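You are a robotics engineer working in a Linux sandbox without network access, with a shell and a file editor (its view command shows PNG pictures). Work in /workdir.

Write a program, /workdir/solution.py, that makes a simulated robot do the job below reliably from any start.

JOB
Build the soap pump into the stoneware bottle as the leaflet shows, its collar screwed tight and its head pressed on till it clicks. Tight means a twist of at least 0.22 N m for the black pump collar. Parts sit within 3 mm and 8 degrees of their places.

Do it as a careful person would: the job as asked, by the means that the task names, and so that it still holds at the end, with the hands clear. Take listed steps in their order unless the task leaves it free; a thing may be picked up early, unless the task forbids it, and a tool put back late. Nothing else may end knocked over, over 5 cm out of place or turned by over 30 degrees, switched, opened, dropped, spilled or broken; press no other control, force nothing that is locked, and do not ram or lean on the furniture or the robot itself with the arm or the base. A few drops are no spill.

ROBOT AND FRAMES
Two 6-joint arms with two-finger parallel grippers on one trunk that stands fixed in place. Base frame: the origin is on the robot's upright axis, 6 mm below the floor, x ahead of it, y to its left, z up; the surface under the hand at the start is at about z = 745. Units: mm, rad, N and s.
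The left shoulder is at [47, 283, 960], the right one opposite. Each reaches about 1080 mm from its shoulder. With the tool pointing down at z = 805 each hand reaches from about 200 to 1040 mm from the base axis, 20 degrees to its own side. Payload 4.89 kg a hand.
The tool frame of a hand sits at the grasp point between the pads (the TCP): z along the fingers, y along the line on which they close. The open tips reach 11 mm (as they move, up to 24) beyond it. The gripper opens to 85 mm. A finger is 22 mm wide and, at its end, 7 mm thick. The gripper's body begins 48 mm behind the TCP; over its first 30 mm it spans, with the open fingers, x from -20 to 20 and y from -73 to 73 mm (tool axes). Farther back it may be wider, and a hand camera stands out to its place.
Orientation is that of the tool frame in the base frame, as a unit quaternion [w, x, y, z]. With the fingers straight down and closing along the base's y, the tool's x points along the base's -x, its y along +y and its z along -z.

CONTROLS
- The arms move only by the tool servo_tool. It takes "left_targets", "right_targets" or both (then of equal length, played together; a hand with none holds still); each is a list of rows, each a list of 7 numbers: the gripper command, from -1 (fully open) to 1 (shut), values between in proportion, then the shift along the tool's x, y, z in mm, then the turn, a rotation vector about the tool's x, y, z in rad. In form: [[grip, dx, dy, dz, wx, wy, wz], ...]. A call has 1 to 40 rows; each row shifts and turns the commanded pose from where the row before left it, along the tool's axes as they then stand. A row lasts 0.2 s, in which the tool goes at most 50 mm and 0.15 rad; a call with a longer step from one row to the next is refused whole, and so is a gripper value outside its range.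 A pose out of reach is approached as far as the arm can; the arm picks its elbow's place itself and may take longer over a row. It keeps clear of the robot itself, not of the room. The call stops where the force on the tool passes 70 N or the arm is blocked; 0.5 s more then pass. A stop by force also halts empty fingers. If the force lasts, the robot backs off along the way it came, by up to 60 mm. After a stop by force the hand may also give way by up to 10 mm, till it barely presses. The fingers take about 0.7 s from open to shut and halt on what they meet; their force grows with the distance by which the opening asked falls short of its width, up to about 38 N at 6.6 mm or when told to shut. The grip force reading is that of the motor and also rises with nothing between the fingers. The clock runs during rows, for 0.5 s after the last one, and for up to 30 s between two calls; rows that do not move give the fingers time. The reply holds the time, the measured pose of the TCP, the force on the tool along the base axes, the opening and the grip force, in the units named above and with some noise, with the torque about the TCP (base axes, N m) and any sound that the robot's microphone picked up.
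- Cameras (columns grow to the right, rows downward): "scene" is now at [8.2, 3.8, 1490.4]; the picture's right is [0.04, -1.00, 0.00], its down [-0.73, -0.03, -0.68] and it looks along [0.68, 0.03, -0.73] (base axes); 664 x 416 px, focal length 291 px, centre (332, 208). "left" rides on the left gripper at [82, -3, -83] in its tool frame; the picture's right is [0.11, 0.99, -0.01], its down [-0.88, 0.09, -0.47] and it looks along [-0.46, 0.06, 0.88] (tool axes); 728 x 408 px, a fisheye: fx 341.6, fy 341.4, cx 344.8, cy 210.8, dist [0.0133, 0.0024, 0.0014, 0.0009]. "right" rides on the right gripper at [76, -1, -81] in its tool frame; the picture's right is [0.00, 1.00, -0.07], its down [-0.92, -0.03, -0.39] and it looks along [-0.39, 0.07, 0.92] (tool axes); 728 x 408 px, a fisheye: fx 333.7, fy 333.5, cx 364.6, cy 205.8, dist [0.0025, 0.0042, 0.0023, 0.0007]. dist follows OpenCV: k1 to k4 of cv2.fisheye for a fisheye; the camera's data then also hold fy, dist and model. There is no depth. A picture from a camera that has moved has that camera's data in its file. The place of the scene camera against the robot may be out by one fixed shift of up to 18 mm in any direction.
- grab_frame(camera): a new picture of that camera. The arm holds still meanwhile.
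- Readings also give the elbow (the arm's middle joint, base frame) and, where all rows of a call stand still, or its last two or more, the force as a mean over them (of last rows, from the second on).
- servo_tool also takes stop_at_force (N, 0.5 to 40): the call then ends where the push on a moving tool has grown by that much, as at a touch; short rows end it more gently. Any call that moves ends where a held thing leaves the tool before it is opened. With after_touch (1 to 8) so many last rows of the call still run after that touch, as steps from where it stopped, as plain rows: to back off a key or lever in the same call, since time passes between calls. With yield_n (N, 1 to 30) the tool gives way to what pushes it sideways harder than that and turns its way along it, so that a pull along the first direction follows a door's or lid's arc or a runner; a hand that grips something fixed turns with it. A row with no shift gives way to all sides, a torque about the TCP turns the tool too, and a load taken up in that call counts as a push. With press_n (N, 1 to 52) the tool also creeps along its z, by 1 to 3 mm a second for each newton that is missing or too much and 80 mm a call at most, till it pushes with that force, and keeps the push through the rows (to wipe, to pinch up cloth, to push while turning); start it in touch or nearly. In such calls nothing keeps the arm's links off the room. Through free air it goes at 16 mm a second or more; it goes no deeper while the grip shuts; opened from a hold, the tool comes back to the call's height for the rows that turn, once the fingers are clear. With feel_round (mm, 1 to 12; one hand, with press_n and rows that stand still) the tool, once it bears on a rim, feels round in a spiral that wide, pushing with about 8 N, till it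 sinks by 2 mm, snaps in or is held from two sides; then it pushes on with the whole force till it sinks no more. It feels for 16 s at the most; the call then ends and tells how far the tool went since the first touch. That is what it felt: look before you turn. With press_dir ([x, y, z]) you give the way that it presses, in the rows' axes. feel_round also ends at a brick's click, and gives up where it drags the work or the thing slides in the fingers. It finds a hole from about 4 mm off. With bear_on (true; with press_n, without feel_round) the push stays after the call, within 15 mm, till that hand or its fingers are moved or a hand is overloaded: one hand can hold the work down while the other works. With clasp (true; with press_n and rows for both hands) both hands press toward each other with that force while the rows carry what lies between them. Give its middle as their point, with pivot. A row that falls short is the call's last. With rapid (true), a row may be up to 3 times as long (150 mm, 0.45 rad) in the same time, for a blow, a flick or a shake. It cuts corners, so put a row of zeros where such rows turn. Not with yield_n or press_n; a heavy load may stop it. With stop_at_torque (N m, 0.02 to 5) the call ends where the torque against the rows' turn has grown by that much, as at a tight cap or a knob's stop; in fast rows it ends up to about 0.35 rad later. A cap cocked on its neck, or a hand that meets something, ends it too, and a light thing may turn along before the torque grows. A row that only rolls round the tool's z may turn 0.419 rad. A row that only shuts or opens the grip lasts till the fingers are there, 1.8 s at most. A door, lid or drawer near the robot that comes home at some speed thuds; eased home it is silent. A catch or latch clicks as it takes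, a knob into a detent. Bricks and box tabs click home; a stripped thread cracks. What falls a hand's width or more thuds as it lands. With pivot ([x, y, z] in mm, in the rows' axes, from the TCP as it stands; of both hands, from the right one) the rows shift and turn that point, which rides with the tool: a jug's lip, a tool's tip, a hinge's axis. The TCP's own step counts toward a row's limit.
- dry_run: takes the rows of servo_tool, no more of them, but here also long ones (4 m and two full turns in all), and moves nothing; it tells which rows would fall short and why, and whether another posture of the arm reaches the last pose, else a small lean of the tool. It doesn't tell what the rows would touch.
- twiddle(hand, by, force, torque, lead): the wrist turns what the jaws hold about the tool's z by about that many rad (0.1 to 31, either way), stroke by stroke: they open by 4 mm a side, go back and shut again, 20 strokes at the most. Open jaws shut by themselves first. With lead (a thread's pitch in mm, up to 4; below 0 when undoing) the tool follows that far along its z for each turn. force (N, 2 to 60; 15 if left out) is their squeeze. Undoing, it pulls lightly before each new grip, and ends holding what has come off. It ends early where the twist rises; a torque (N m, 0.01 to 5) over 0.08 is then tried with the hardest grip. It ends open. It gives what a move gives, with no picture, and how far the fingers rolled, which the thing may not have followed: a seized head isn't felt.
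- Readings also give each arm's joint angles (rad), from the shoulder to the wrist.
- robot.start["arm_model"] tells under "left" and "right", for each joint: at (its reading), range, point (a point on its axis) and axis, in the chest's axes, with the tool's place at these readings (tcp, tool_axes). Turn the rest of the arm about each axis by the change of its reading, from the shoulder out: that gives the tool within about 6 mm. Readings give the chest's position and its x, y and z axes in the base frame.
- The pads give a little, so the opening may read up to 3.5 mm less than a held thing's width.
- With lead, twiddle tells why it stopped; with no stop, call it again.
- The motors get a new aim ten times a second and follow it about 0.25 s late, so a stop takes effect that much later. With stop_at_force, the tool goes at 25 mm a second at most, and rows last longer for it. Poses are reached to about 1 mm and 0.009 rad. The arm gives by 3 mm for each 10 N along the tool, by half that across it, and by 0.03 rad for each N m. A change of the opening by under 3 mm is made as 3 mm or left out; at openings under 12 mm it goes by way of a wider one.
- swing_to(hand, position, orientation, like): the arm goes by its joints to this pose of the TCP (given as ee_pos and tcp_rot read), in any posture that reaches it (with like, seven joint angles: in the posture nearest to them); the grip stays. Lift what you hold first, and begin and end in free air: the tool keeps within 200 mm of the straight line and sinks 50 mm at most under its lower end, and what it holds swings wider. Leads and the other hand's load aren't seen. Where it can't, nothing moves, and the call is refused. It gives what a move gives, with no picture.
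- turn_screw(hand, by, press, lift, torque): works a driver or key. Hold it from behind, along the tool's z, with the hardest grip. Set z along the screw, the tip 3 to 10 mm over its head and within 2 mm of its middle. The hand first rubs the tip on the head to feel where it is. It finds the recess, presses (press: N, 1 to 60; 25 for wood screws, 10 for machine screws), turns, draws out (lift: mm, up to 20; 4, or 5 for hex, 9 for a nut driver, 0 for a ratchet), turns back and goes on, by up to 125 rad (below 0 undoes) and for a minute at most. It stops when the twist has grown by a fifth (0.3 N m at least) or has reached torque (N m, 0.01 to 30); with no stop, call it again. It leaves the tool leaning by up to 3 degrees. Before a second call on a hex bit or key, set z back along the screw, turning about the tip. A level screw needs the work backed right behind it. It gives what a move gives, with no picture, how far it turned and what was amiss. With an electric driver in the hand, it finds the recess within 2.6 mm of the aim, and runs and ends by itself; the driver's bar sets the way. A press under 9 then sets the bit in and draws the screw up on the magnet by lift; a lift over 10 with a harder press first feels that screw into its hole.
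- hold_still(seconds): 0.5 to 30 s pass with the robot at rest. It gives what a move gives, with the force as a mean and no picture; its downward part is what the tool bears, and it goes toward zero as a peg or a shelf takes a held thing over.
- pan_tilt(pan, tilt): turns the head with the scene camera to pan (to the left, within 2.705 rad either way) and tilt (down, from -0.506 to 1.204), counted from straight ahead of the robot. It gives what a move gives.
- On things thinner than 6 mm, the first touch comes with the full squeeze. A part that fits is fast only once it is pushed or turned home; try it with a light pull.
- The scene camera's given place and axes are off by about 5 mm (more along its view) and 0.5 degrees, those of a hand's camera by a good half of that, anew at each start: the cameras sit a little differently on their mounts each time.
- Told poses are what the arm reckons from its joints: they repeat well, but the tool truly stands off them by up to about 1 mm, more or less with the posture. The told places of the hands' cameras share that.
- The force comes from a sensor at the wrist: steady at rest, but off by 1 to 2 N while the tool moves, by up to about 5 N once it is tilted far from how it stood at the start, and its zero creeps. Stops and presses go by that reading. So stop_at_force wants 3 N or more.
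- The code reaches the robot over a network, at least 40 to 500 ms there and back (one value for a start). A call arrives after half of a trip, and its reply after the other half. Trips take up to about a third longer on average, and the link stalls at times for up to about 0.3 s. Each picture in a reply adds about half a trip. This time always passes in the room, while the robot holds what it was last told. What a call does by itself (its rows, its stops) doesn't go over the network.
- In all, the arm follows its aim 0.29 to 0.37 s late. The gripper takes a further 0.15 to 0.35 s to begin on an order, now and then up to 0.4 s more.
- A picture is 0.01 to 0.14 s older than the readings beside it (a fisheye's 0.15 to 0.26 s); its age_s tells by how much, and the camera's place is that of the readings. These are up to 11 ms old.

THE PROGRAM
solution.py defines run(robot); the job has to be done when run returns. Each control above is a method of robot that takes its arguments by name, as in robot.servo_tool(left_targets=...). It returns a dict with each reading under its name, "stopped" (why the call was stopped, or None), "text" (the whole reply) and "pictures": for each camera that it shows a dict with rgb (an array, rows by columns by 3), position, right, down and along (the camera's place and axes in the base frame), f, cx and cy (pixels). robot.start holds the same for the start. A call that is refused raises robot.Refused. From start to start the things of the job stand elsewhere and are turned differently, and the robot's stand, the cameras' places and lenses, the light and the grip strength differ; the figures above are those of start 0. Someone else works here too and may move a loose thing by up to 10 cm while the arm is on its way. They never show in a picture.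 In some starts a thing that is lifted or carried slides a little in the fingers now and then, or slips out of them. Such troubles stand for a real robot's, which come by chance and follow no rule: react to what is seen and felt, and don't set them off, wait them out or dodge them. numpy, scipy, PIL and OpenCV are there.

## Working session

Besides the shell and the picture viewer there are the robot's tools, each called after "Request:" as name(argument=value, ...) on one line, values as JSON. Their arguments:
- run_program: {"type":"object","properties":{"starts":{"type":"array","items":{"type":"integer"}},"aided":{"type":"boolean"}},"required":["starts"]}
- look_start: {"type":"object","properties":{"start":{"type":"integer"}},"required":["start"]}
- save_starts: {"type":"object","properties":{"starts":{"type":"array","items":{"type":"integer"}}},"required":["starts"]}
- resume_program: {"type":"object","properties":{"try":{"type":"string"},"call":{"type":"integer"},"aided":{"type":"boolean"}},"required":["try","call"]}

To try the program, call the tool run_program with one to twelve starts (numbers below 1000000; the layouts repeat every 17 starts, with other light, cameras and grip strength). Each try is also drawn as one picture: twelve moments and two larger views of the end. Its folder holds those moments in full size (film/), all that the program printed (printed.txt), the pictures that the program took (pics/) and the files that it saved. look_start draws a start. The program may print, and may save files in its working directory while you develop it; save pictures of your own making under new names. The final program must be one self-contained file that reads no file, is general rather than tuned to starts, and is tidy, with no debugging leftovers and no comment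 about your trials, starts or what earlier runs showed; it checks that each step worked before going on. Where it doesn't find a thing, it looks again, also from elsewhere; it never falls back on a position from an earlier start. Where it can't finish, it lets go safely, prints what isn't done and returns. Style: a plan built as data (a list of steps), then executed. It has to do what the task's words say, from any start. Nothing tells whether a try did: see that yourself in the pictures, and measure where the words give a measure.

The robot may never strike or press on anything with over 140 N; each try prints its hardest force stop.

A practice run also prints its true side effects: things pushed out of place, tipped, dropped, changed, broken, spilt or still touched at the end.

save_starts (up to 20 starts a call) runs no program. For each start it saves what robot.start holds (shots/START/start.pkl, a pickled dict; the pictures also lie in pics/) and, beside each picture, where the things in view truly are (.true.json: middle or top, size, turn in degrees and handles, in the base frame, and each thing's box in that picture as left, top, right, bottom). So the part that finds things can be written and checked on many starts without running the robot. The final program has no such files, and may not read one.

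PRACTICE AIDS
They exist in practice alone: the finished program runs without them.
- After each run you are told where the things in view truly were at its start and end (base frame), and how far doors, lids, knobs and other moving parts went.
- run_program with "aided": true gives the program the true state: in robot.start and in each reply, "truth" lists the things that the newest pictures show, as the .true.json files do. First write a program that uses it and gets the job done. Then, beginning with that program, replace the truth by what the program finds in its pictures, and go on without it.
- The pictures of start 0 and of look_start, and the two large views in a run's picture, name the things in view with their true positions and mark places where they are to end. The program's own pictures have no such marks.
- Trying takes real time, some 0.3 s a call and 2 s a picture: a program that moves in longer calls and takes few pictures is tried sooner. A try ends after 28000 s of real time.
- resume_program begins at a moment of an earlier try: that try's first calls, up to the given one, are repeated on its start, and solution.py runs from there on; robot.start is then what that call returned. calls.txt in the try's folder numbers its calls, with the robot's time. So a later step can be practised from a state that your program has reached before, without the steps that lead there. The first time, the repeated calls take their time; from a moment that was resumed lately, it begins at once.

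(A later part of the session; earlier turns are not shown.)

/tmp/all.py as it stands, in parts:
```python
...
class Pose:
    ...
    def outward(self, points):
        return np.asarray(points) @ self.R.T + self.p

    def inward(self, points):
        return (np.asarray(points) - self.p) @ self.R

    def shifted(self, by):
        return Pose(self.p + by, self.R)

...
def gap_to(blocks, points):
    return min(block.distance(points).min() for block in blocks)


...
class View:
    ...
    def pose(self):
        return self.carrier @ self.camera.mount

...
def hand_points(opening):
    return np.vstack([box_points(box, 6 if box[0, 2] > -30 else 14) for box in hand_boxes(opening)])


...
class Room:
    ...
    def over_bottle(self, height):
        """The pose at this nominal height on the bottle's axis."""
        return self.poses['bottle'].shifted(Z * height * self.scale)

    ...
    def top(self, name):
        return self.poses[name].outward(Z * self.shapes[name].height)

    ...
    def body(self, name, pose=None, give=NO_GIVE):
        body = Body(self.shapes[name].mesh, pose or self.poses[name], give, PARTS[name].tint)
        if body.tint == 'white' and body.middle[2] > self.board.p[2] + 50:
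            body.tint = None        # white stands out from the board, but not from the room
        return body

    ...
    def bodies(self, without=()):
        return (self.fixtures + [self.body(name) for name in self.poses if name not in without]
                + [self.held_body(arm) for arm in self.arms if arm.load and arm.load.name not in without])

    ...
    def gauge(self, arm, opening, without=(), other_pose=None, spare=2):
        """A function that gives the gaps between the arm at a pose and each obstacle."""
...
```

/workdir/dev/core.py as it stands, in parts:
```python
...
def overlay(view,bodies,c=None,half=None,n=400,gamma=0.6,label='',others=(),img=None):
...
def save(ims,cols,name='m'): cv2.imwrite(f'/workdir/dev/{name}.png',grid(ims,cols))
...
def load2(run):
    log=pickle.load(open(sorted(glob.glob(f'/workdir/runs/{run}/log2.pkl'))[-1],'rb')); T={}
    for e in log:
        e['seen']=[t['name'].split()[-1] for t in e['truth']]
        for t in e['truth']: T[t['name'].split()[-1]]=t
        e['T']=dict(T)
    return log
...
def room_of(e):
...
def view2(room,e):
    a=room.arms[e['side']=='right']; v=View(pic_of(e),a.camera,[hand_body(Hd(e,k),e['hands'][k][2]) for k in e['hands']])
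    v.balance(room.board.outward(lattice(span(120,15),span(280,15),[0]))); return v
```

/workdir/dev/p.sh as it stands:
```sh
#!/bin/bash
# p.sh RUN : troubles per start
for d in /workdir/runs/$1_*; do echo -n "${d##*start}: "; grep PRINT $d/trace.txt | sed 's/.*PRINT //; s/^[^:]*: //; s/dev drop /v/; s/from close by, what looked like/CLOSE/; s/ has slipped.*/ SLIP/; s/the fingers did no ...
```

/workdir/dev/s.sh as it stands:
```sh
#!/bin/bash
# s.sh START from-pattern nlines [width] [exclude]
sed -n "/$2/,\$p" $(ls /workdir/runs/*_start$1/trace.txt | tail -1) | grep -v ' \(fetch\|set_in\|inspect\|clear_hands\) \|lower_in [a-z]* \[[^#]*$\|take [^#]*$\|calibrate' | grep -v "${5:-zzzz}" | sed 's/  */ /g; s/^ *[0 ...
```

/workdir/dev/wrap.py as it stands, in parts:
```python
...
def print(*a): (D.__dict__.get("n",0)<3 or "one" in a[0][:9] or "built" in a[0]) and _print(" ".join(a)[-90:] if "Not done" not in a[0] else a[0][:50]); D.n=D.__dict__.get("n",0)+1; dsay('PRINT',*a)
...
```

Request:
run_program(starts=[223,224,225,226,227,228,229,230,231,232,233,234])

```text
start 223: the program ran to its end; ended at 803 s after 475 calls; force stops 0; side effects: none; picture: runs/047_start223/film.png
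truly, at the start (base frame, mm): red neck seal middle [459.0, -195.0, 753.0], turned -60.0 degrees; white pump chamber middle [759.0, -136.0, 767.0], turned 11.0 degrees; pump spring middle [798.0, -101.0, 771.0], turned 88.0 degrees; blue piston middle [740.0, 75.0, 786.0], turned -146.0 degrees; yellow lock sleeve middle [539.0, -173.0, 756.0], turned 6.0 degrees; black pump collar middle [662.0, -308.0, 772.0], turned 144.0 degrees; black pump head middle [568.0, -263.0, 769.0], turned 55.0 degrees; stoneware bottle middle [677.0, -66.0, 825.0], turned -102.0 degrees
truly, at the end (base frame, mm): yellow lock sleeve middle [680.0, -65.0, 919.0], turned 76.0 degrees; black pump collar middle [679.0, -65.0, 896.0], turned -172.0 degrees; black pump head middle [663.0, -62.0, 940.0], turned -101.0 degrees; stoneware bottle middle [679.0, -65.0, 825.0], turned -102.0 degrees
The pump is built.
calls 475 pics 90 t 803 real 1521 cpu 53

start 224: the program ran to its end; ended at 793 s after 461 calls; force stops 0; side effects: none; picture: runs/047_start224/film.png
truly, at the start (base frame, mm): red neck seal middle [716.0, -147.0, 752.0], turned -16.0 degrees; white pump chamber middle [957.0, 218.0, 761.0], turned 5.0 degrees; pump spring middle [976.0, -128.0, 764.0], turned 101.0 degrees; blue piston middle [916.0, -135.0, 779.0], turned -63.0 degrees; yellow lock sleeve middle [692.0, 20.0, 750.0], turned 5.0 degrees; black pump collar middle [908.0, -213.0, 765.0], turned -89.0 degrees; black pump head middle [786.0, -251.0, 762.0], turned -13.0 degrees
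truly, at the end (base frame, mm): yellow lock sleeve middle [810.0, -4.0, 911.0], turned -39.0 degrees; black pump collar middle [810.0, -3.0, 888.0], turned -17.0 degrees; black pump head middle [794.0, -5.0, 931.0], turned -88.0 degrees
The pump is built.
calls 461 pics 88 t 793 real 1545 cpu 50

start 225: the program ran to its end; ended at 931 s after 503 calls; force stops 0; side effects: none; picture: runs/047_start225/film.png
truly, at the start (base frame, mm): red neck seal middle [453.0, 28.0, 754.0], turned -150.0 degrees; white pump chamber middle [653.0, 10.0, 768.0], turned 131.0 degrees; steel valve ball middle [539.0, 203.0, 775.0], turned -87.0 degrees; pump spring middle [704.0, -47.0, 772.0], turned -153.0 degrees; blue piston middle [593.0, 81.0, 786.0], turned -63.0 degrees; yellow lock sleeve middle [499.0, 195.0, 766.0], turned 148.0 degrees; black pump collar middle [753.0, 46.0, 772.0], turned 112.0 degrees; black pump head middle [521.0, -174.0, 769.0], turned -154.0 degrees; stoneware bottle middle [578.0, 24.0, 824.0], turned -87.0 degrees; pump parts board middle [630.0, 27.0, 781.0], turned -87.0 degrees; pump leaflet middle [891.0, 53.0, 882.0], turned -85.0 degrees
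truly, at the end (base frame, mm): yellow lock sleeve middle [579.0, 25.0, 914.0], turned 98.0 degrees; black pump collar middle [579.0, 25.0, 892.0], turned -40.0 degrees; black pump head middle [563.0, 22.0, 933.0], turned -81.0 degrees; stoneware bottle middle [579.0, 25.0, 824.0], turned -86.0 degrees; pump parts board middle [630.0, 27.0, 781.0], turned -87.0 degrees
set the red seal into the neck: the fingers did not get hold of the seal
The pump is built.
calls 503 pics 95 t 930 real 1661 cpu 71

start 226: the program ran to its end; ended at 867 s after 447 calls; force stops 0; side effects: none; picture: runs/047_start226/film.png
truly, at the start (base frame, mm): red neck seal middle [572.0, -138.0, 760.0], turned -76.0 degrees; white pump chamber middle [821.0, 80.0, 764.0], turned -64.0 degrees; steel valve ball middle [638.0, 110.0, 772.0], turned -98.0 degrees; pump spring middle [650.0, -202.0, 768.0], turned -143.0 degrees; blue piston middle [747.0, 139.0, 783.0], turned 43.0 degrees; yellow lock sleeve middle [505.0, -160.0, 754.0], turned 74.0 degrees; black pump collar middle [806.0, -159.0, 769.0], turned 84.0 degrees; black pump head middle [533.0, -297.0, 766.0], turned -174.0 degrees; stoneware bottle middle [642.0, -77.0, 822.0], turned -98.0 degrees; pump parts board middle [695.0, -84.0, 778.0], turned -98.0 degrees
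truly, at the end (base frame, mm): yellow lock sleeve middle [641.0, -76.0, 914.0], turned 121.0 degrees; black pump collar middle [641.0, -76.0, 892.0], turned -159.0 degrees; black pump head middle [625.0, -74.0, 934.0], turned -99.0 degrees; stoneware bottle middle [641.0, -76.0, 822.0], turned -99.0 degrees
The pump is built.
calls 447 pics 84 t 867 real 1589 cpu 56

start 227: the program ran to its end; ended at 1062 s after 558 calls; force stops 0; side effects: none; picture: runs/047_start227/film.png
truly, at the start (base frame, mm): red neck seal middle [505.0, 26.0, 755.0], turned 117.0 degrees; white pump chamber middle [644.0, -2.0, 760.0], turned -48.0 degrees; steel valve ball middle [527.0, 204.0, 768.0], turned -88.0 degrees; pump spring middle [597.0, -152.0, 764.0], turned -163.0 degrees; blue piston middle [698.0, 157.0, 779.0], turned 130.0 degrees; yellow lock sleeve middle [441.0, -106.0, 749.0], turned 114.0 degrees; black pump collar middle [689.0, -174.0, 765.0], turned 152.0 degrees; black pump head middle [359.0, -140.0, 753.0], turned 51.0 degrees; stoneware bottle middle [565.0, 16.0, 819.0], turned -88.0 degrees; pump parts board middle [620.0, 18.0, 773.0], turned -88.0 degrees; pump leaflet middle [886.0, 11.0, 874.0], turned -88.0 degrees
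truly, at the end (base frame, mm): yellow lock sleeve middle [567.0, 11.0, 914.0], turned 169.0 degrees; black pump collar middle [567.0, 12.0, 891.0], turned -32.0 degrees; black pump head middle [550.0, 9.0, 934.0], turned -84.0 degrees; stoneware bottle middle [567.0, 12.0, 819.0], turned -86.0 degrees; pump parts board middle [620.0, 18.0, 773.0], turned -88.0 degrees
lower the white chamber through the seal: the chamber has slipped out of the fingers
The pump is built.
calls 558 pics 109 t 1062 real 1561 cpu 88

start 228: the program ran to its end; ended at 839 s after 442 calls; force stops 0; side effects: none; picture: runs/047_start228/film.png
truly, at the start (base frame, mm): red neck seal middle [806.0, 236.0, 747.0], turned -11.0 degrees; white pump chamber middle [935.0, 10.0, 752.0], turned -22.0 degrees; pump spring middle [775.0, 61.0, 755.0], turned 156.0 degrees; blue piston middle [826.0, 126.0, 769.0], turned 41.0 degrees; yellow lock sleeve middle [670.0, -325.0, 749.0], turned 129.0 degrees; black pump collar middle [864.0, -219.0, 756.0], turned -85.0 degrees; black pump head middle [665.0, -189.0, 753.0], turned -158.0 degrees; stoneware bottle middle [766.0, -50.0, 807.0], turned -103.0 degrees; pump parts board middle [816.0, -61.0, 764.0], turned -103.0 degrees
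truly, at the end (base frame, mm): yellow lock sleeve middle [769.0, -52.0, 897.0], turned -168.0 degrees; black pump collar middle [768.0, -51.0, 876.0], turned -9.0 degrees; black pump head middle [752.0, -49.0, 918.0], turned -101.0 degrees
The pump is built.
calls 442 pics 82 t 839 real 1565 cpu 47

start 229: the program ran to its end; ended at 915 s after 460 calls; force stops 0; side effects: none; picture: runs/047_start229/film.png
truly, at the start (base frame, mm): red neck seal middle [716.0, -4.0, 756.0], turned -47.0 degrees; white pump chamber middle [914.0, 35.0, 761.0], turned 14.0 degrees; pump spring middle [769.0, -180.0, 764.0], turned 88.0 degrees; blue piston middle [813.0, -131.0, 779.0], turned -30.0 degrees; yellow lock sleeve middle [680.0, -144.0, 758.0], turned -92.0 degrees; black pump collar middle [838.0, -51.0, 765.0], turned -71.0 degrees; black pump head middle [643.0, -272.0, 762.0], turned -138.0 degrees
truly, at the end (base frame, mm): yellow lock sleeve middle [761.0, -85.0, 909.0], turned -112.0 degrees; black pump collar middle [761.0, -84.0, 887.0], turned 128.0 degrees; black pump head middle [745.0, -81.0, 929.0], turned -105.0 degrees
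The pump is built.
calls 460 pics 90 t 914 real 1610 cpu 71

start 230: the program ran to its end; ended at 1351 s after 593 calls; force stops 0; side effects: none; picture: runs/047_start230/film.png
truly, at the start (base frame, mm): red neck seal middle [602.0, 226.0, 748.0], turned -108.0 degrees; white pump chamber middle [802.0, 233.0, 753.0], turned -90.0 degrees; pump spring middle [822.0, 159.0, 757.0], turned -99.0 degrees; blue piston middle [875.0, -111.0, 771.0], turned -165.0 degrees; yellow lock sleeve middle [592.0, -99.0, 743.0], turned -66.0 degrees; black pump collar middle [798.0, 15.0, 758.0], turned 122.0 degrees; black pump head middle [673.0, -37.0, 755.0], turned -55.0 degrees; stoneware bottle middle [709.0, 37.0, 809.0], turned -77.0 degrees
truly, at the end (base frame, mm): red neck seal middle [710.0, 37.0, 873.0], turned -171.0 degrees; white pump chamber middle [710.0, 38.0, 824.0], turned 32.0 degrees; pump spring middle [710.0, 38.0, 855.0], turned 36.0 degrees; blue piston middle [762.0, 3.0, 751.0], turned -142.0 degrees; yellow lock sleeve middle [592.0, -99.0, 743.0], turned -66.0 degrees; black pump collar middle [799.0, 18.0, 758.0], turned 121.0 degrees; black pump head middle [673.0, -37.0, 755.0], turned -55.0 degrees; stoneware bottle middle [710.0, 37.0, 809.0], turned -75.0 degrees
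set the blue piston on the spring: the piston has slipped out of the fingers
set the blue piston on the spring: the piston has slipped out of the fingers
set the blue piston on the spring: the fingers did not get hold of the collar
Not done: set the blue piston on the spring; press
calls 593 pics 139 t 1351 real 1313 cpu 105

start 231: the program ran to its end; ended at 810 s after 436 calls; force stops 0; side effects: none; picture: runs/047_start231/film.png
truly, at the start (base frame, mm): red neck seal middle [589.0, 88.0, 746.0], turned -71.0 degrees; white pump chamber middle [778.0, 151.0, 760.0], turned 6.0 degrees; pump spring middle [897.0, 23.0, 764.0], turned 159.0 degrees; blue piston middle [842.0, 192.0, 778.0], turned -113.0 degrees; yellow lock sleeve middle [748.0, -169.0, 758.0], turned 40.0 degrees; black pump collar middle [846.0, -144.0, 765.0], turned 50.0 degrees; black pump head middle [696.0, 33.0, 762.0], turned -62.0 degrees; stoneware bottle middle [780.0, 8.0, 817.0], turned -76.0 degrees
truly, at the end (base frame, mm): yellow lock sleeve middle [781.0, 7.0, 908.0], turned 89.0 degrees; black pump collar middle [781.0, 7.0, 886.0], turned -88.0 degrees; black pump head middle [765.0, 3.0, 927.0], turned -77.0 degrees
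The pump is built.
calls 436 pics 84 t 810 real 1490 cpu 50

start 232: the program ran to its end; ended at 1500 s after 728 calls; force stops 0; side effects: none; picture: runs/047_start232/film.png
truly, at the start (base frame, mm): red neck seal middle [635.0, 43.0, 760.0], turned -85.0 degrees; white pump chamber middle [739.0, -43.0, 765.0], turned 167.0 degrees; pump spring middle [773.0, -68.0, 768.0], turned -72.0 degrees; blue piston middle [800.0, -186.0, 782.0], turned 68.0 degrees; yellow lock sleeve middle [554.0, -85.0, 754.0], turned -30.0 degrees; black pump collar middle [817.0, 59.0, 769.0], turned -103.0 degrees; black pump head middle [546.0, -172.0, 758.0], turned 53.0 degrees; stoneware bottle middle [675.0, -14.0, 820.0], turned -100.0 degrees; pump parts board middle [726.0, -23.0, 777.0], turned -100.0 degrees
truly, at the end (base frame, mm): yellow lock sleeve middle [675.0, -12.0, 909.0], turned 44.0 degrees; black pump collar middle [675.0, -12.0, 888.0], turned -19.0 degrees; black pump head middle [659.0, -9.0, 929.0], turned -101.0 degrees; stoneware bottle middle [675.0, -12.0, 820.0], turned -100.0 degrees
set the red seal into the neck: the seal does not go in
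set the black collar over the piston: the collar has slipped out of the fingers
set the head on, its nozzle over the label: the head has slipped out of the fingers
The pump is built.
calls 728 pics 149 t 1500 real 2178 cpu 134

start 233: the program ran to its end; ended at 776 s after 447 calls; force stops 0; side effects: none; picture: runs/047_start233/film.png
truly, at the start (base frame, mm): red neck seal middle [585.0, -180.0, 746.0], turned 48.0 degrees; white pump chamber middle [852.0, 80.0, 760.0], turned 19.0 degrees; steel valve ball middle [672.0, 183.0, 768.0], turned -76.0 degrees; pump spring middle [744.0, 131.0, 764.0], turned -25.0 degrees; blue piston middle [922.0, -139.0, 779.0], turned 82.0 degrees; yellow lock sleeve middle [787.0, -285.0, 758.0], turned -66.0 degrees; black pump collar middle [895.0, -80.0, 765.0], turned 165.0 degrees; black pump head middle [669.0, -39.0, 761.0], turned -101.0 degrees; stoneware bottle middle [747.0, 7.0, 818.0], turned -76.0 degrees; pump parts board middle [800.0, 20.0, 773.0], turned -76.0 degrees
truly, at the end (base frame, mm): yellow lock sleeve middle [748.0, 6.0, 913.0], turned 0.0 degrees; black pump collar middle [747.0, 6.0, 890.0], turned -166.0 degrees; black pump head middle [731.0, 2.0, 933.0], turned -77.0 degrees; stoneware bottle middle [747.0, 6.0, 818.0], turned -76.0 degrees
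The pump is built.
calls 447 pics 82 t 776 real 1437 cpu 50

start 234: the program ran to its end; ended at 911 s after 505 calls; force stops 0; side effects: none; picture: runs/047_start234/film.png
truly, at the start (base frame, mm): red neck seal middle [537.0, 135.0, 748.0], turned -80.0 degrees; white pump chamber middle [754.0, -193.0, 760.0], turned -159.0 degrees; steel valve ball middle [619.0, 48.0, 768.0], turned -85.0 degrees; pump spring middle [740.0, -275.0, 764.0], turned -39.0 degrees; blue piston middle [741.0, 53.0, 778.0], turned 42.0 degrees; yellow lock sleeve middle [557.0, -152.0, 750.0], turned -86.0 degrees; black pump collar middle [806.0, -133.0, 765.0], turned 30.0 degrees; black pump head middle [621.0, -302.0, 762.0], turned -15.0 degrees; stoneware bottle middle [661.0, -126.0, 815.0], turned -85.0 degrees; pump parts board middle [712.0, -122.0, 773.0], turned -85.0 degrees
truly, at the end (base frame, mm): yellow lock sleeve middle [662.0, -129.0, 903.0], turned -49.0 degrees; black pump collar middle [661.0, -129.0, 882.0], turned -108.0 degrees; black pump head middle [645.0, -130.0, 922.0], turned -87.0 degrees; stoneware bottle middle [661.0, -129.0, 815.0], turned -85.0 degrees
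The pump is built.
calls 505 pics 93 t 911 real 1751 cpu 59
```

```bash
cd /workdir && dev/p.sh 047 | grep -v ": The pump"; dev/s.sh 230 "install piston" 36 130 "try_at\|track_b\|find_ag\|SOUND\|install"; echo; dev/s.sh 225 "install head" 20 130; echo; dev/s.sh 232 "install seal" 16 130 track_b
```

```text
225: NOHOLD seal|The pump is built.|
227: chamber SLIP|The pump is built.|
230: 2 piston SLIP|NOHOLD collar|5 NOHOLD piston|set blue piston on spring; press piston home; se|
232: seal does not go in|collar SLIP|head SLIP|The pump is built.|
track piston #83 -> True m0.59 
take right piston w10 lean 0 pad [0.0 0.0 -9.] #83 -> None m0.59 opening 10.4
STOP 6 (right hand): the held thing left the tool [('right', array([875.7, -110.4, 844.8]))]
!! the piston has slipped out of the fingers
spot piston #87 -> P[874.8 -110.8 742.7] tilt 0.0 az 1 m0.60 
spot piston ([874.8 -110.8 742.7]) #91 -> P[874.6 -110.8 742.7] tilt 0.0 az -43 m0.24 
track piston #92 -> True m0.60 
take right piston w10 lean 0 pad [0.0 0.0 -9.] #92 -> None m0.60 opening 10.4
STOP 13 (right hand): the held thing left the tool [('right', array([875.0 , -110.1, 844.4]))]
!! the piston has slipped out of the fingers
spot piston #96 -> P[778.6 -17.2 751.4] tilt 86.0 az -144 m0.39 
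spot piston ([765.2 1.2 742.7]) #100 -> P[779.1 -17.3 751.4] tilt 86.0 az -143 m0.17 
track collar #101 -> True m0.52 
STOP 6 (right hand): force 
!! the fingers did not get hold of the collar
track piston #102 -> True m0.60 
STOP 8 (right hand): force 
STOP 4 (right hand): force 
!! the fingers did not get hold of the piston
spot piston #106 -> P[778.4 -16.9 751.4] tilt 86.0 az -143 m0.40 
spot piston ([764.7 1.3 742.7]) #110 -> P[778.9 -17.5 751.4] tilt 86.0 az -143 m0.17 
track piston #111 -> True m0.57 
STOP 10 (right hand): force 
STOP 4 (right hand): force 
!! the fingers did not get hold of the piston
spot piston #115 -> P[778.1 -17.0 751.4] tilt 86.0 az -144 m0.40 
spot piston ([764.6 1.3 742.7]) #119 -> P[778.8 -17.4 751.4] tilt 86.0 az -143 m0.35 
track piston #120 -> True m0.60 
STOP 8 (right hand): force 
STOP 4 (right hand): force 
!! the fingers did not get hold of the piston
spot piston #124 -> P[778.5 -17.1 751.4] tilt 86.0 az -143 m0.27 
spot piston ([764.9 1.1 742.7]) #128 -> P[778.7 -17.6 751.4] tilt 86.0 az -143 m0.31 
track piston #129 -> True m0.59 
STOP 8 (right hand): force 
STOP 4 (right hand): force 

install head
track head #82 -> True m0.61 
take right head w28 lean 0 pad [0.0 0.0 -4.] #82 -> None m0.61 opening 28.6
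track_bottle () #84 -> True m0.42 [579.1 24.9 758.7] -175.4 
track_load right #84 -> 0.54 m0.54 inhand [-0.6 0.4 38.3] rel [0.7 -1.1] h 207.9 tilt 2.4 yaw -0.1 
track_bottle () #86 -> True m0.43 [579.1 24.9 758.6] -175.5 
track_load right #86 -> 0.56 m0.56 inhand [-0.2 0.4 38.6] rel [0.5 -0.9] h 196.0 tilt 0.3 yaw -0.5 
lower_in right [-0.0 0.0 0.] #86 -> True m0.56 rel [0.3 0.9] h 179.8 tilt 0.3 yaw -0.0 [1.0 -0.8 15.9]
track_bottle #88 -> True m0.43 [578.9 25.0 758.4] -175.5 
spot_on_bottle head #88 -> P[578.9 25.1 929.0 ] tilt 0.0 az -178 m0.63 rel [0.0 0.] h 180.5 tilt 0.0 yaw -2.1 
press_home head 0 (22 32 42 52 52)
STOP 11 (right hand): force 
SOUND heard: snap
track_bottle () #90 -> True m0.45 [577.8 24.1 762.9] -174.5 
spot_on_bottle head #90 -> P[576.9 20.6 928.3] tilt 0.0 az -180 m0.60 rel [-0.8 -3.5] h 174.9 tilt 0.0 yaw -5.2 
turn_nozzle 
track_bottle () #92 -> True m0.47 [577.4 24.7 763.0 ] -174.4 
spot_on_bottle head #92 -> P[577.0 21.9 927.4] tilt 0.0 az -180 m0.58 rel [-0.3 -2.8] h 174.0 tilt 0.0 yaw -5.2 
track_bottle () #94 -> True m0.45 [577.7 24.9 762.3] -174.4 
spot_on_bottle head #94 -> P[577.9 22.6 926.7] tilt 0.0 az -172 m0.57 rel [0.2 -2.2] h 174.0 tilt 0.0 yaw 1.9 

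install seal
track seal #9 -> True m0.74 
STOP 13 (left hand): force 
take left seal w34 lean 6 pad [-0.0 0.0 -5.] #9 -> None m0.74 opening 15.3
track_load left #11 -> 0.47 m0.51 inhand [0.7 0.1 18.6] rel [-2.1 1.1] h 164.6 tilt 2.5 
track_load left #13 -> 0.49 m0.49 inhand [1.1 0.3 18.8] rel [1.0 0.3] h 143.9 tilt 0.3 
STOP 5 (left hand): force 
lower_in left [0.0 0.0 0.] #13 -> False m0.49 rel [0.9 0.3] h 144.1 tilt 0.3 [0.2 -0.6 0.5]
track_load left #15 -> 0.48 m0.48 inhand [1.1 0.3 18.8] rel [0.9 0.4] h 144.0 tilt 0.5 
STOP 5 (left hand): force 
lower_in left [0.0 0.0 0.] #15 -> False m0.48 rel [0.8 0.3] h 144.0 tilt 0.1 [-0.3 -0.6 0.5]
track_load left #17 -> 0.50 m0.50 inhand [1.2 0.2 18.5] rel [0.9 0.2] h 144.1 tilt 0.6 
STOP 5 (left hand): force 
lower_in left [0.6 -1.1 0.0 ] #17 -> False m0.50 rel [1.0 -0.2] h 144.0 tilt 0.4 [0.3 0.1 0.6]
track_load left #19 -> 0.48 m0.48 inhand [0.9 0.2 18.7] rel [1.0 -0.5] h 144.0 tilt 0.7 
STOP 5 (left hand): force 
```

```bash
cd /workdir/dev && cat > t48.py <<'EOF'
from core import *
log=load2('047_start225'); ims=[]
for i,j in ((87,89),(88,89),(89,91),(90,91)):
    e=log[i]; room=room_of(e); room.poses=room_of(log[j]).poses; v=view2(room,e)
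    ims.append(overlay(v,[room.body(n) for n in ('bottle','collar','sleeve','head')],room.over_bottle(140).p,85,480,.7,str(i),others=room.bodies(without=['bottle','collar','sleeve','head'])))
log=load2('047_start230')
for i in (101,102,108,109):
    e=log[i]; room=room_of(e); room.poses=room_of(log[102]).poses; v=view2(room,e)
    ims.append(overlay(v,[room.body(n) for n in ('piston','collar','bottle')]+room.fixtures[1:],None,110,480,.7,str(i)))
save(ims,4)
for i,n in ((101,'collar'),(102,'piston'),(111,'piston')):
    room=room_of(log[i]); a=room.arms[1]; print(n,a.pose.p,a.pose.z,a.pose.y,a.opening,room.poses['collar'].p)
    g=room.gauge(a,a.opening,[n]); names=['table','board','leaf']+['peg']*5+[k for k in room.poses if k!=n for b in room.shapes[k].blocks]
    for d in (20,30,40,45):
        G=g(a.pose.shifted(-Z*d)); print('  ',d,[(names[k],round(G[k],1)) for k in np.argsort(G)[:3]],'self %.1f'%gap_to(room.shapes[n].blocks,room.poses[n].inward(a.pose.shifted(-Z*d).outward(hand_points(a.opening)))))
EOF
python t48.py; grep -n "take right \(collar\|piston\)" ../runs/047_start230/trace.txt | tail -6 | head -3; n=$(grep "take right collar" ../runs/047_start230/trace.txt | awk '{print $1}'); sed -n "$((n)),$((n+16))p" ../runs/047_start230/calls.txt | cut -c1-150
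```

```text
224: 433  951  990     take right collar w42 lean 0 pad [ 0.  0. -7.]
231: 441  975 1017     take right piston w16 lean 96 pad [-0.  -0.  -2.7]
246: 478 1065 1088     take right piston w16 lean 115 pad [-0. -0. -4.]
433 951.8 s grab_frame
434 955.0 s servo_tool
435 957.4 s servo_tool
436 959.9 s servo_tool
437 964.6 s servo_tool
438 967.2 s servo_tool
439 973.3 s servo_tool
440 974.6 s hold_still
441 975.0 s grab_frame
442 977.6 s servo_tool
443 979.3 s servo_tool
444 981.5 s servo_tool
445 987.6 s servo_tool
446 989.8 s servo_tool
447 993.7 s servo_tool
448 995.0 s hold_still
449 995.3 s grab_frameTraceback (most recent call last):
  File "/workdir/dev/t48.py", line 9, in <module>
    ims.append(overlay(v,[room.body(n) for n in ('piston','collar','bottle')]+room.fixtures[1:],None,110,480,.7,str(i)))
                          ~~~~~~~~~^^^
  File "/workdir/src/e_room.py", line 80, in body
    body = Body(self.shapes[name].mesh, pose or self.poses[name], give, PARTS[name].tint)
                                                ~~~~~~~~~~^^^^^^
KeyError: 'collar'
```

View /workdir/dev/m.png

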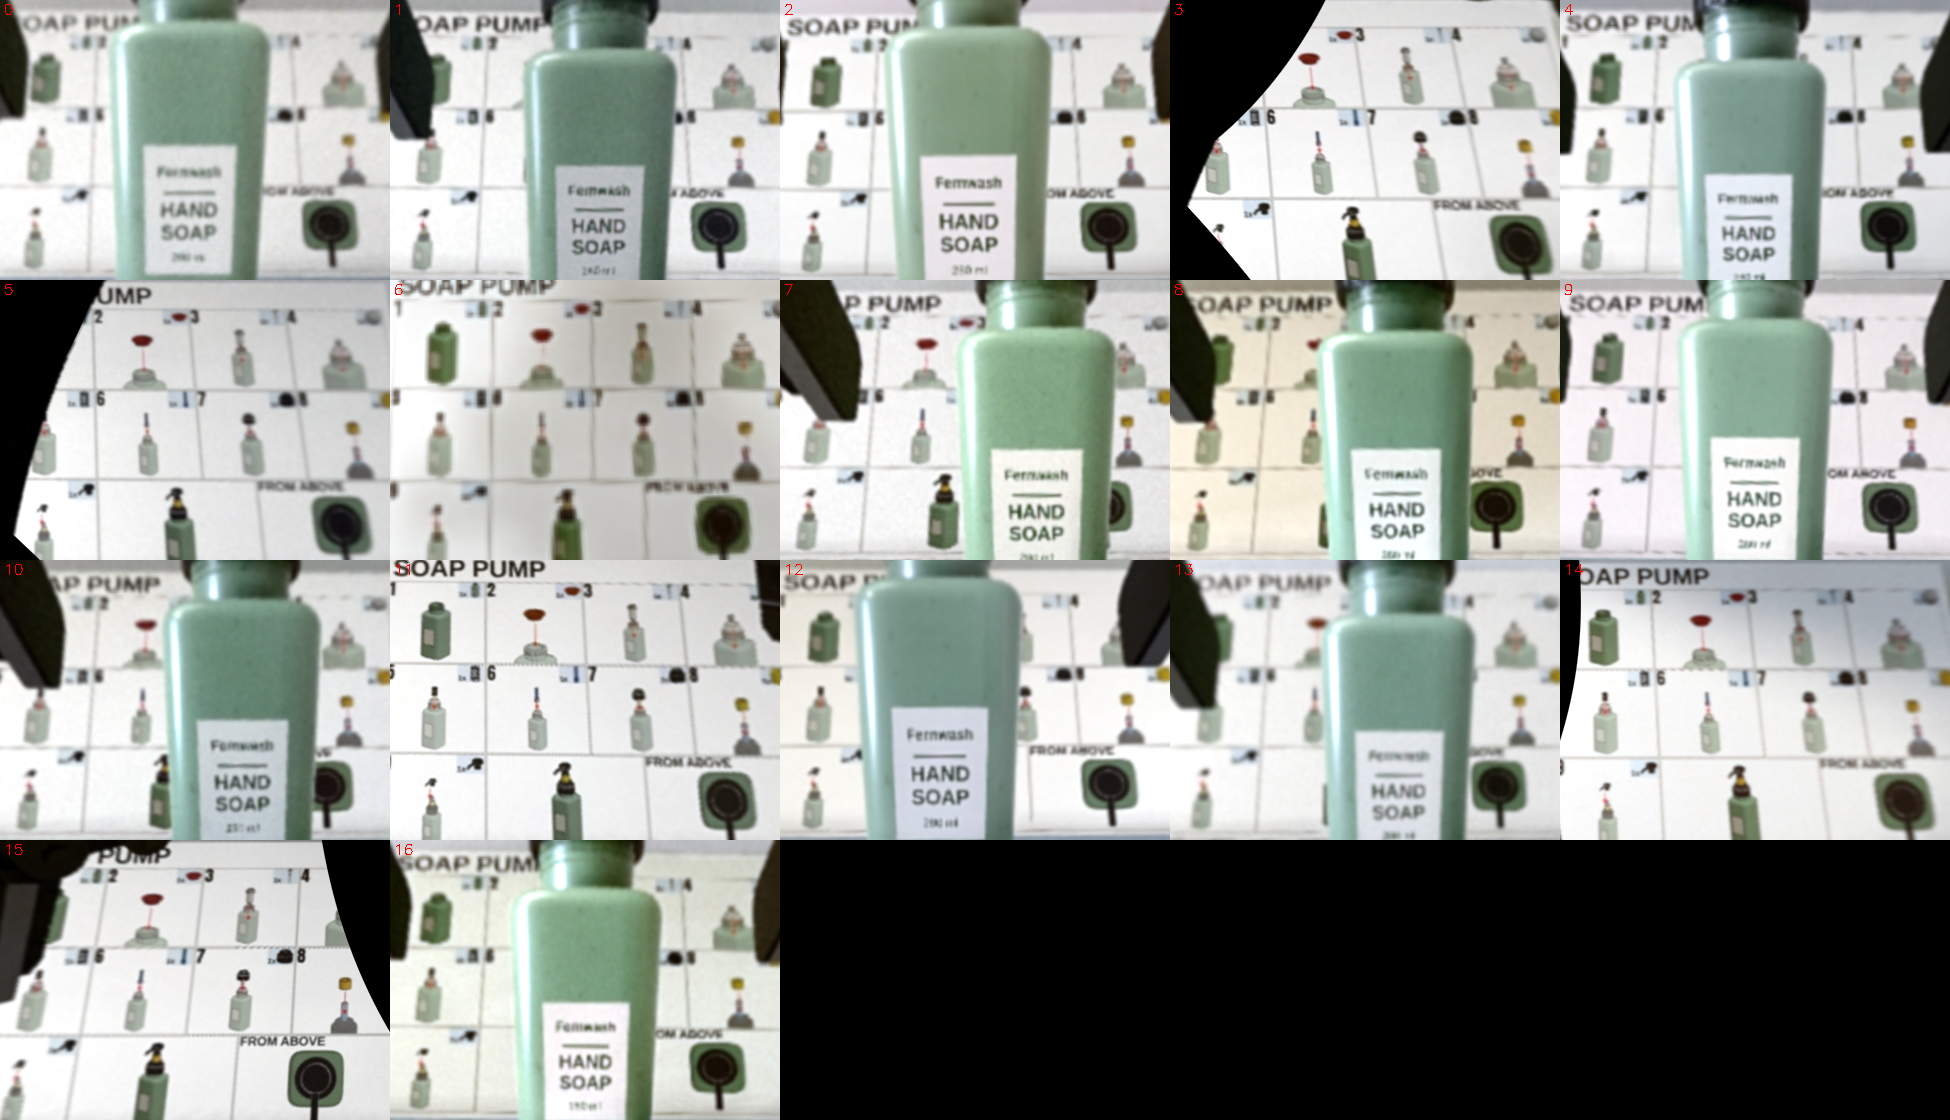

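```bash
cd /workdir/dev && cat > t48.py <<'EOF'
from core import *
log=load2('047_start225'); ims=[]
for i,j in ((87,89),(88,89),(89,91),(90,91)):
    e=log[i]; room=room_of(e); room.poses=room_of(log[j]).poses; v=view2(room,e)
    ims.append(overlay(v,[room.body(n) for n in ('bottle','collar','sleeve','head')],room.over_bottle(140).p,85,380,.7,str(i),others=room.bodies(without=['bottle','collar','sleeve','head'])))
log=load2('047_start230'); P=room_of(log[101]).poses
for i in (101,102,108,109):
    e=log[i]; room=room_of(e); room.poses=P; v=view2(room,e)
    ims.append(overlay(v,[room.body(n) for n in ('piston','collar','bottle')]+room.fixtures[1:],None,110,380,.7,str(i)))
save(ims,4)
for i,n in ((101,'collar'),(102,'piston'),(111,'piston')):
    room=room_of(log[i]); room.poses=P; a=room.arms[1]; print(n,a.pose.p,a.pose.z,a.pose.y,a.opening,room.poses['collar'].p,room.poses['bottle'].p)
    g=room.gauge(a,a.opening,[n]); names=['table','board','leaf']+['peg']*5+[k for k in room.poses if k!=n for b in room.shapes[k].blocks]+['arm']*30
    for d in (20,30,40,45):
        G=g(a.pose.shifted(-Z*d)); print('  ',d,[(names[k],round(float(G[k]),1)) for k in np.argsort(G)[:3]],'self %.1f'%gap_to(room.shapes[n].blocks,room.poses[n].inward(a.pose.shifted(-Z*d).outward(hand_points(a.opening)))))
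    print('  bottle top in tool frame at 24 down',a.pose.shifted(-Z*24).inward(room.top('chamber')))
EOF
python t48.py && echo OK; sed -n 222,234p ../runs/047_start230/trace.txt | cut -c1-120
```

```text
collar [800.6  16.1 816. ] [-0. -0. -1.] [-0.47  0.88 -0.  ] 57.4 [800.69  15.96 742.66] [708.85  37.89 743.43]
   20 [('bottle', 20.1), ('bottle', 20.7), ('bottle', 20.9)] self 14.2
   30 [('bottle', 19.9), ('bottle', 20.1), ('bottle', 20.3)] self 8.3
   40 [('board', 13.3), ('bottle', 14.9), ('bottle', 15.6)] self 7.6
   45 [('board', 8.3), ('bottle', 13.9), ('bottle', 14.4)] self 7.5
  bottle top in tool frame at 24 down [ 70.87  62.33 -95.41]
piston [781.3 -10.7 817.9] [-0.23 -0.13 -0.97] [-0.78 -0.57  0.26] 30.0 [800.69  15.96 742.66] [708.85  37.89 743.43]
   20 [('collar', 0.6), ('collar', 1.2), ('collar', 6.3)] self 16.1
   30 [('collar', -2.6), ('collar', -1.9), ('collar', 0.2)] self 9.1
   40 [('collar', -8.3), ('collar', -2.7), ('collar', -0.1)] self 6.2
   45 [('collar', -8.2), ('collar', -2.9), ('collar', -0.3)] self 7.1
  bottle top in tool frame at 24 down [-84.39  52.97 -80.27]
piston [780.2 -19.1 814.3] [-0.22  0.29 -0.93] [-0.8 -0.6 -0. ] 30.0 [800.69  15.96 742.66] [708.85  37.89 743.43]
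   20 [('collar', 1.5), ('collar', 2.1), ('collar', 5.8)] self 15.1
   30 [('collar', -1.8), ('collar', -1.6), ('collar', -0.4)] self 9.3
   40 [('collar', -5.9), ('collar', -2.9), ('collar', -0.5)] self 7.1
   45 [('collar', -8.1), ('collar', -2.8), ('collar', -0.4)] self 7.0
  bottle top in tool frame at 24 down [-117.53   22.15  -59.01]
OK
 429  938  980   fetch collar
 433  951  990     track collar #101 -> True m0.52 
 433  951  990     take right collar w42 lean 0 pad [ 0.  0. -7.]
 435  957 1001       STOP 6 (right hand): force 
 435  957 1001 PRINT set the blue piston on the spring: the fingers did not get hold of the collar
 435  957 1001 clear_hands 
 437  965 1010 install piston
 437  965 1010   fetch piston
 441  975 1017     track piston #102 -> True m0.60 
 441  975 1017     take right piston w16 lean 96 pad [-0.  -0.  -2.7]
 442  978 1020       STOP 8 (right hand): force 
 443  979 1025       STOP 4 (right hand): force 
 443  979 1025 PRINT set the blue piston on the spring: the fingers did not get hold of the piston
```

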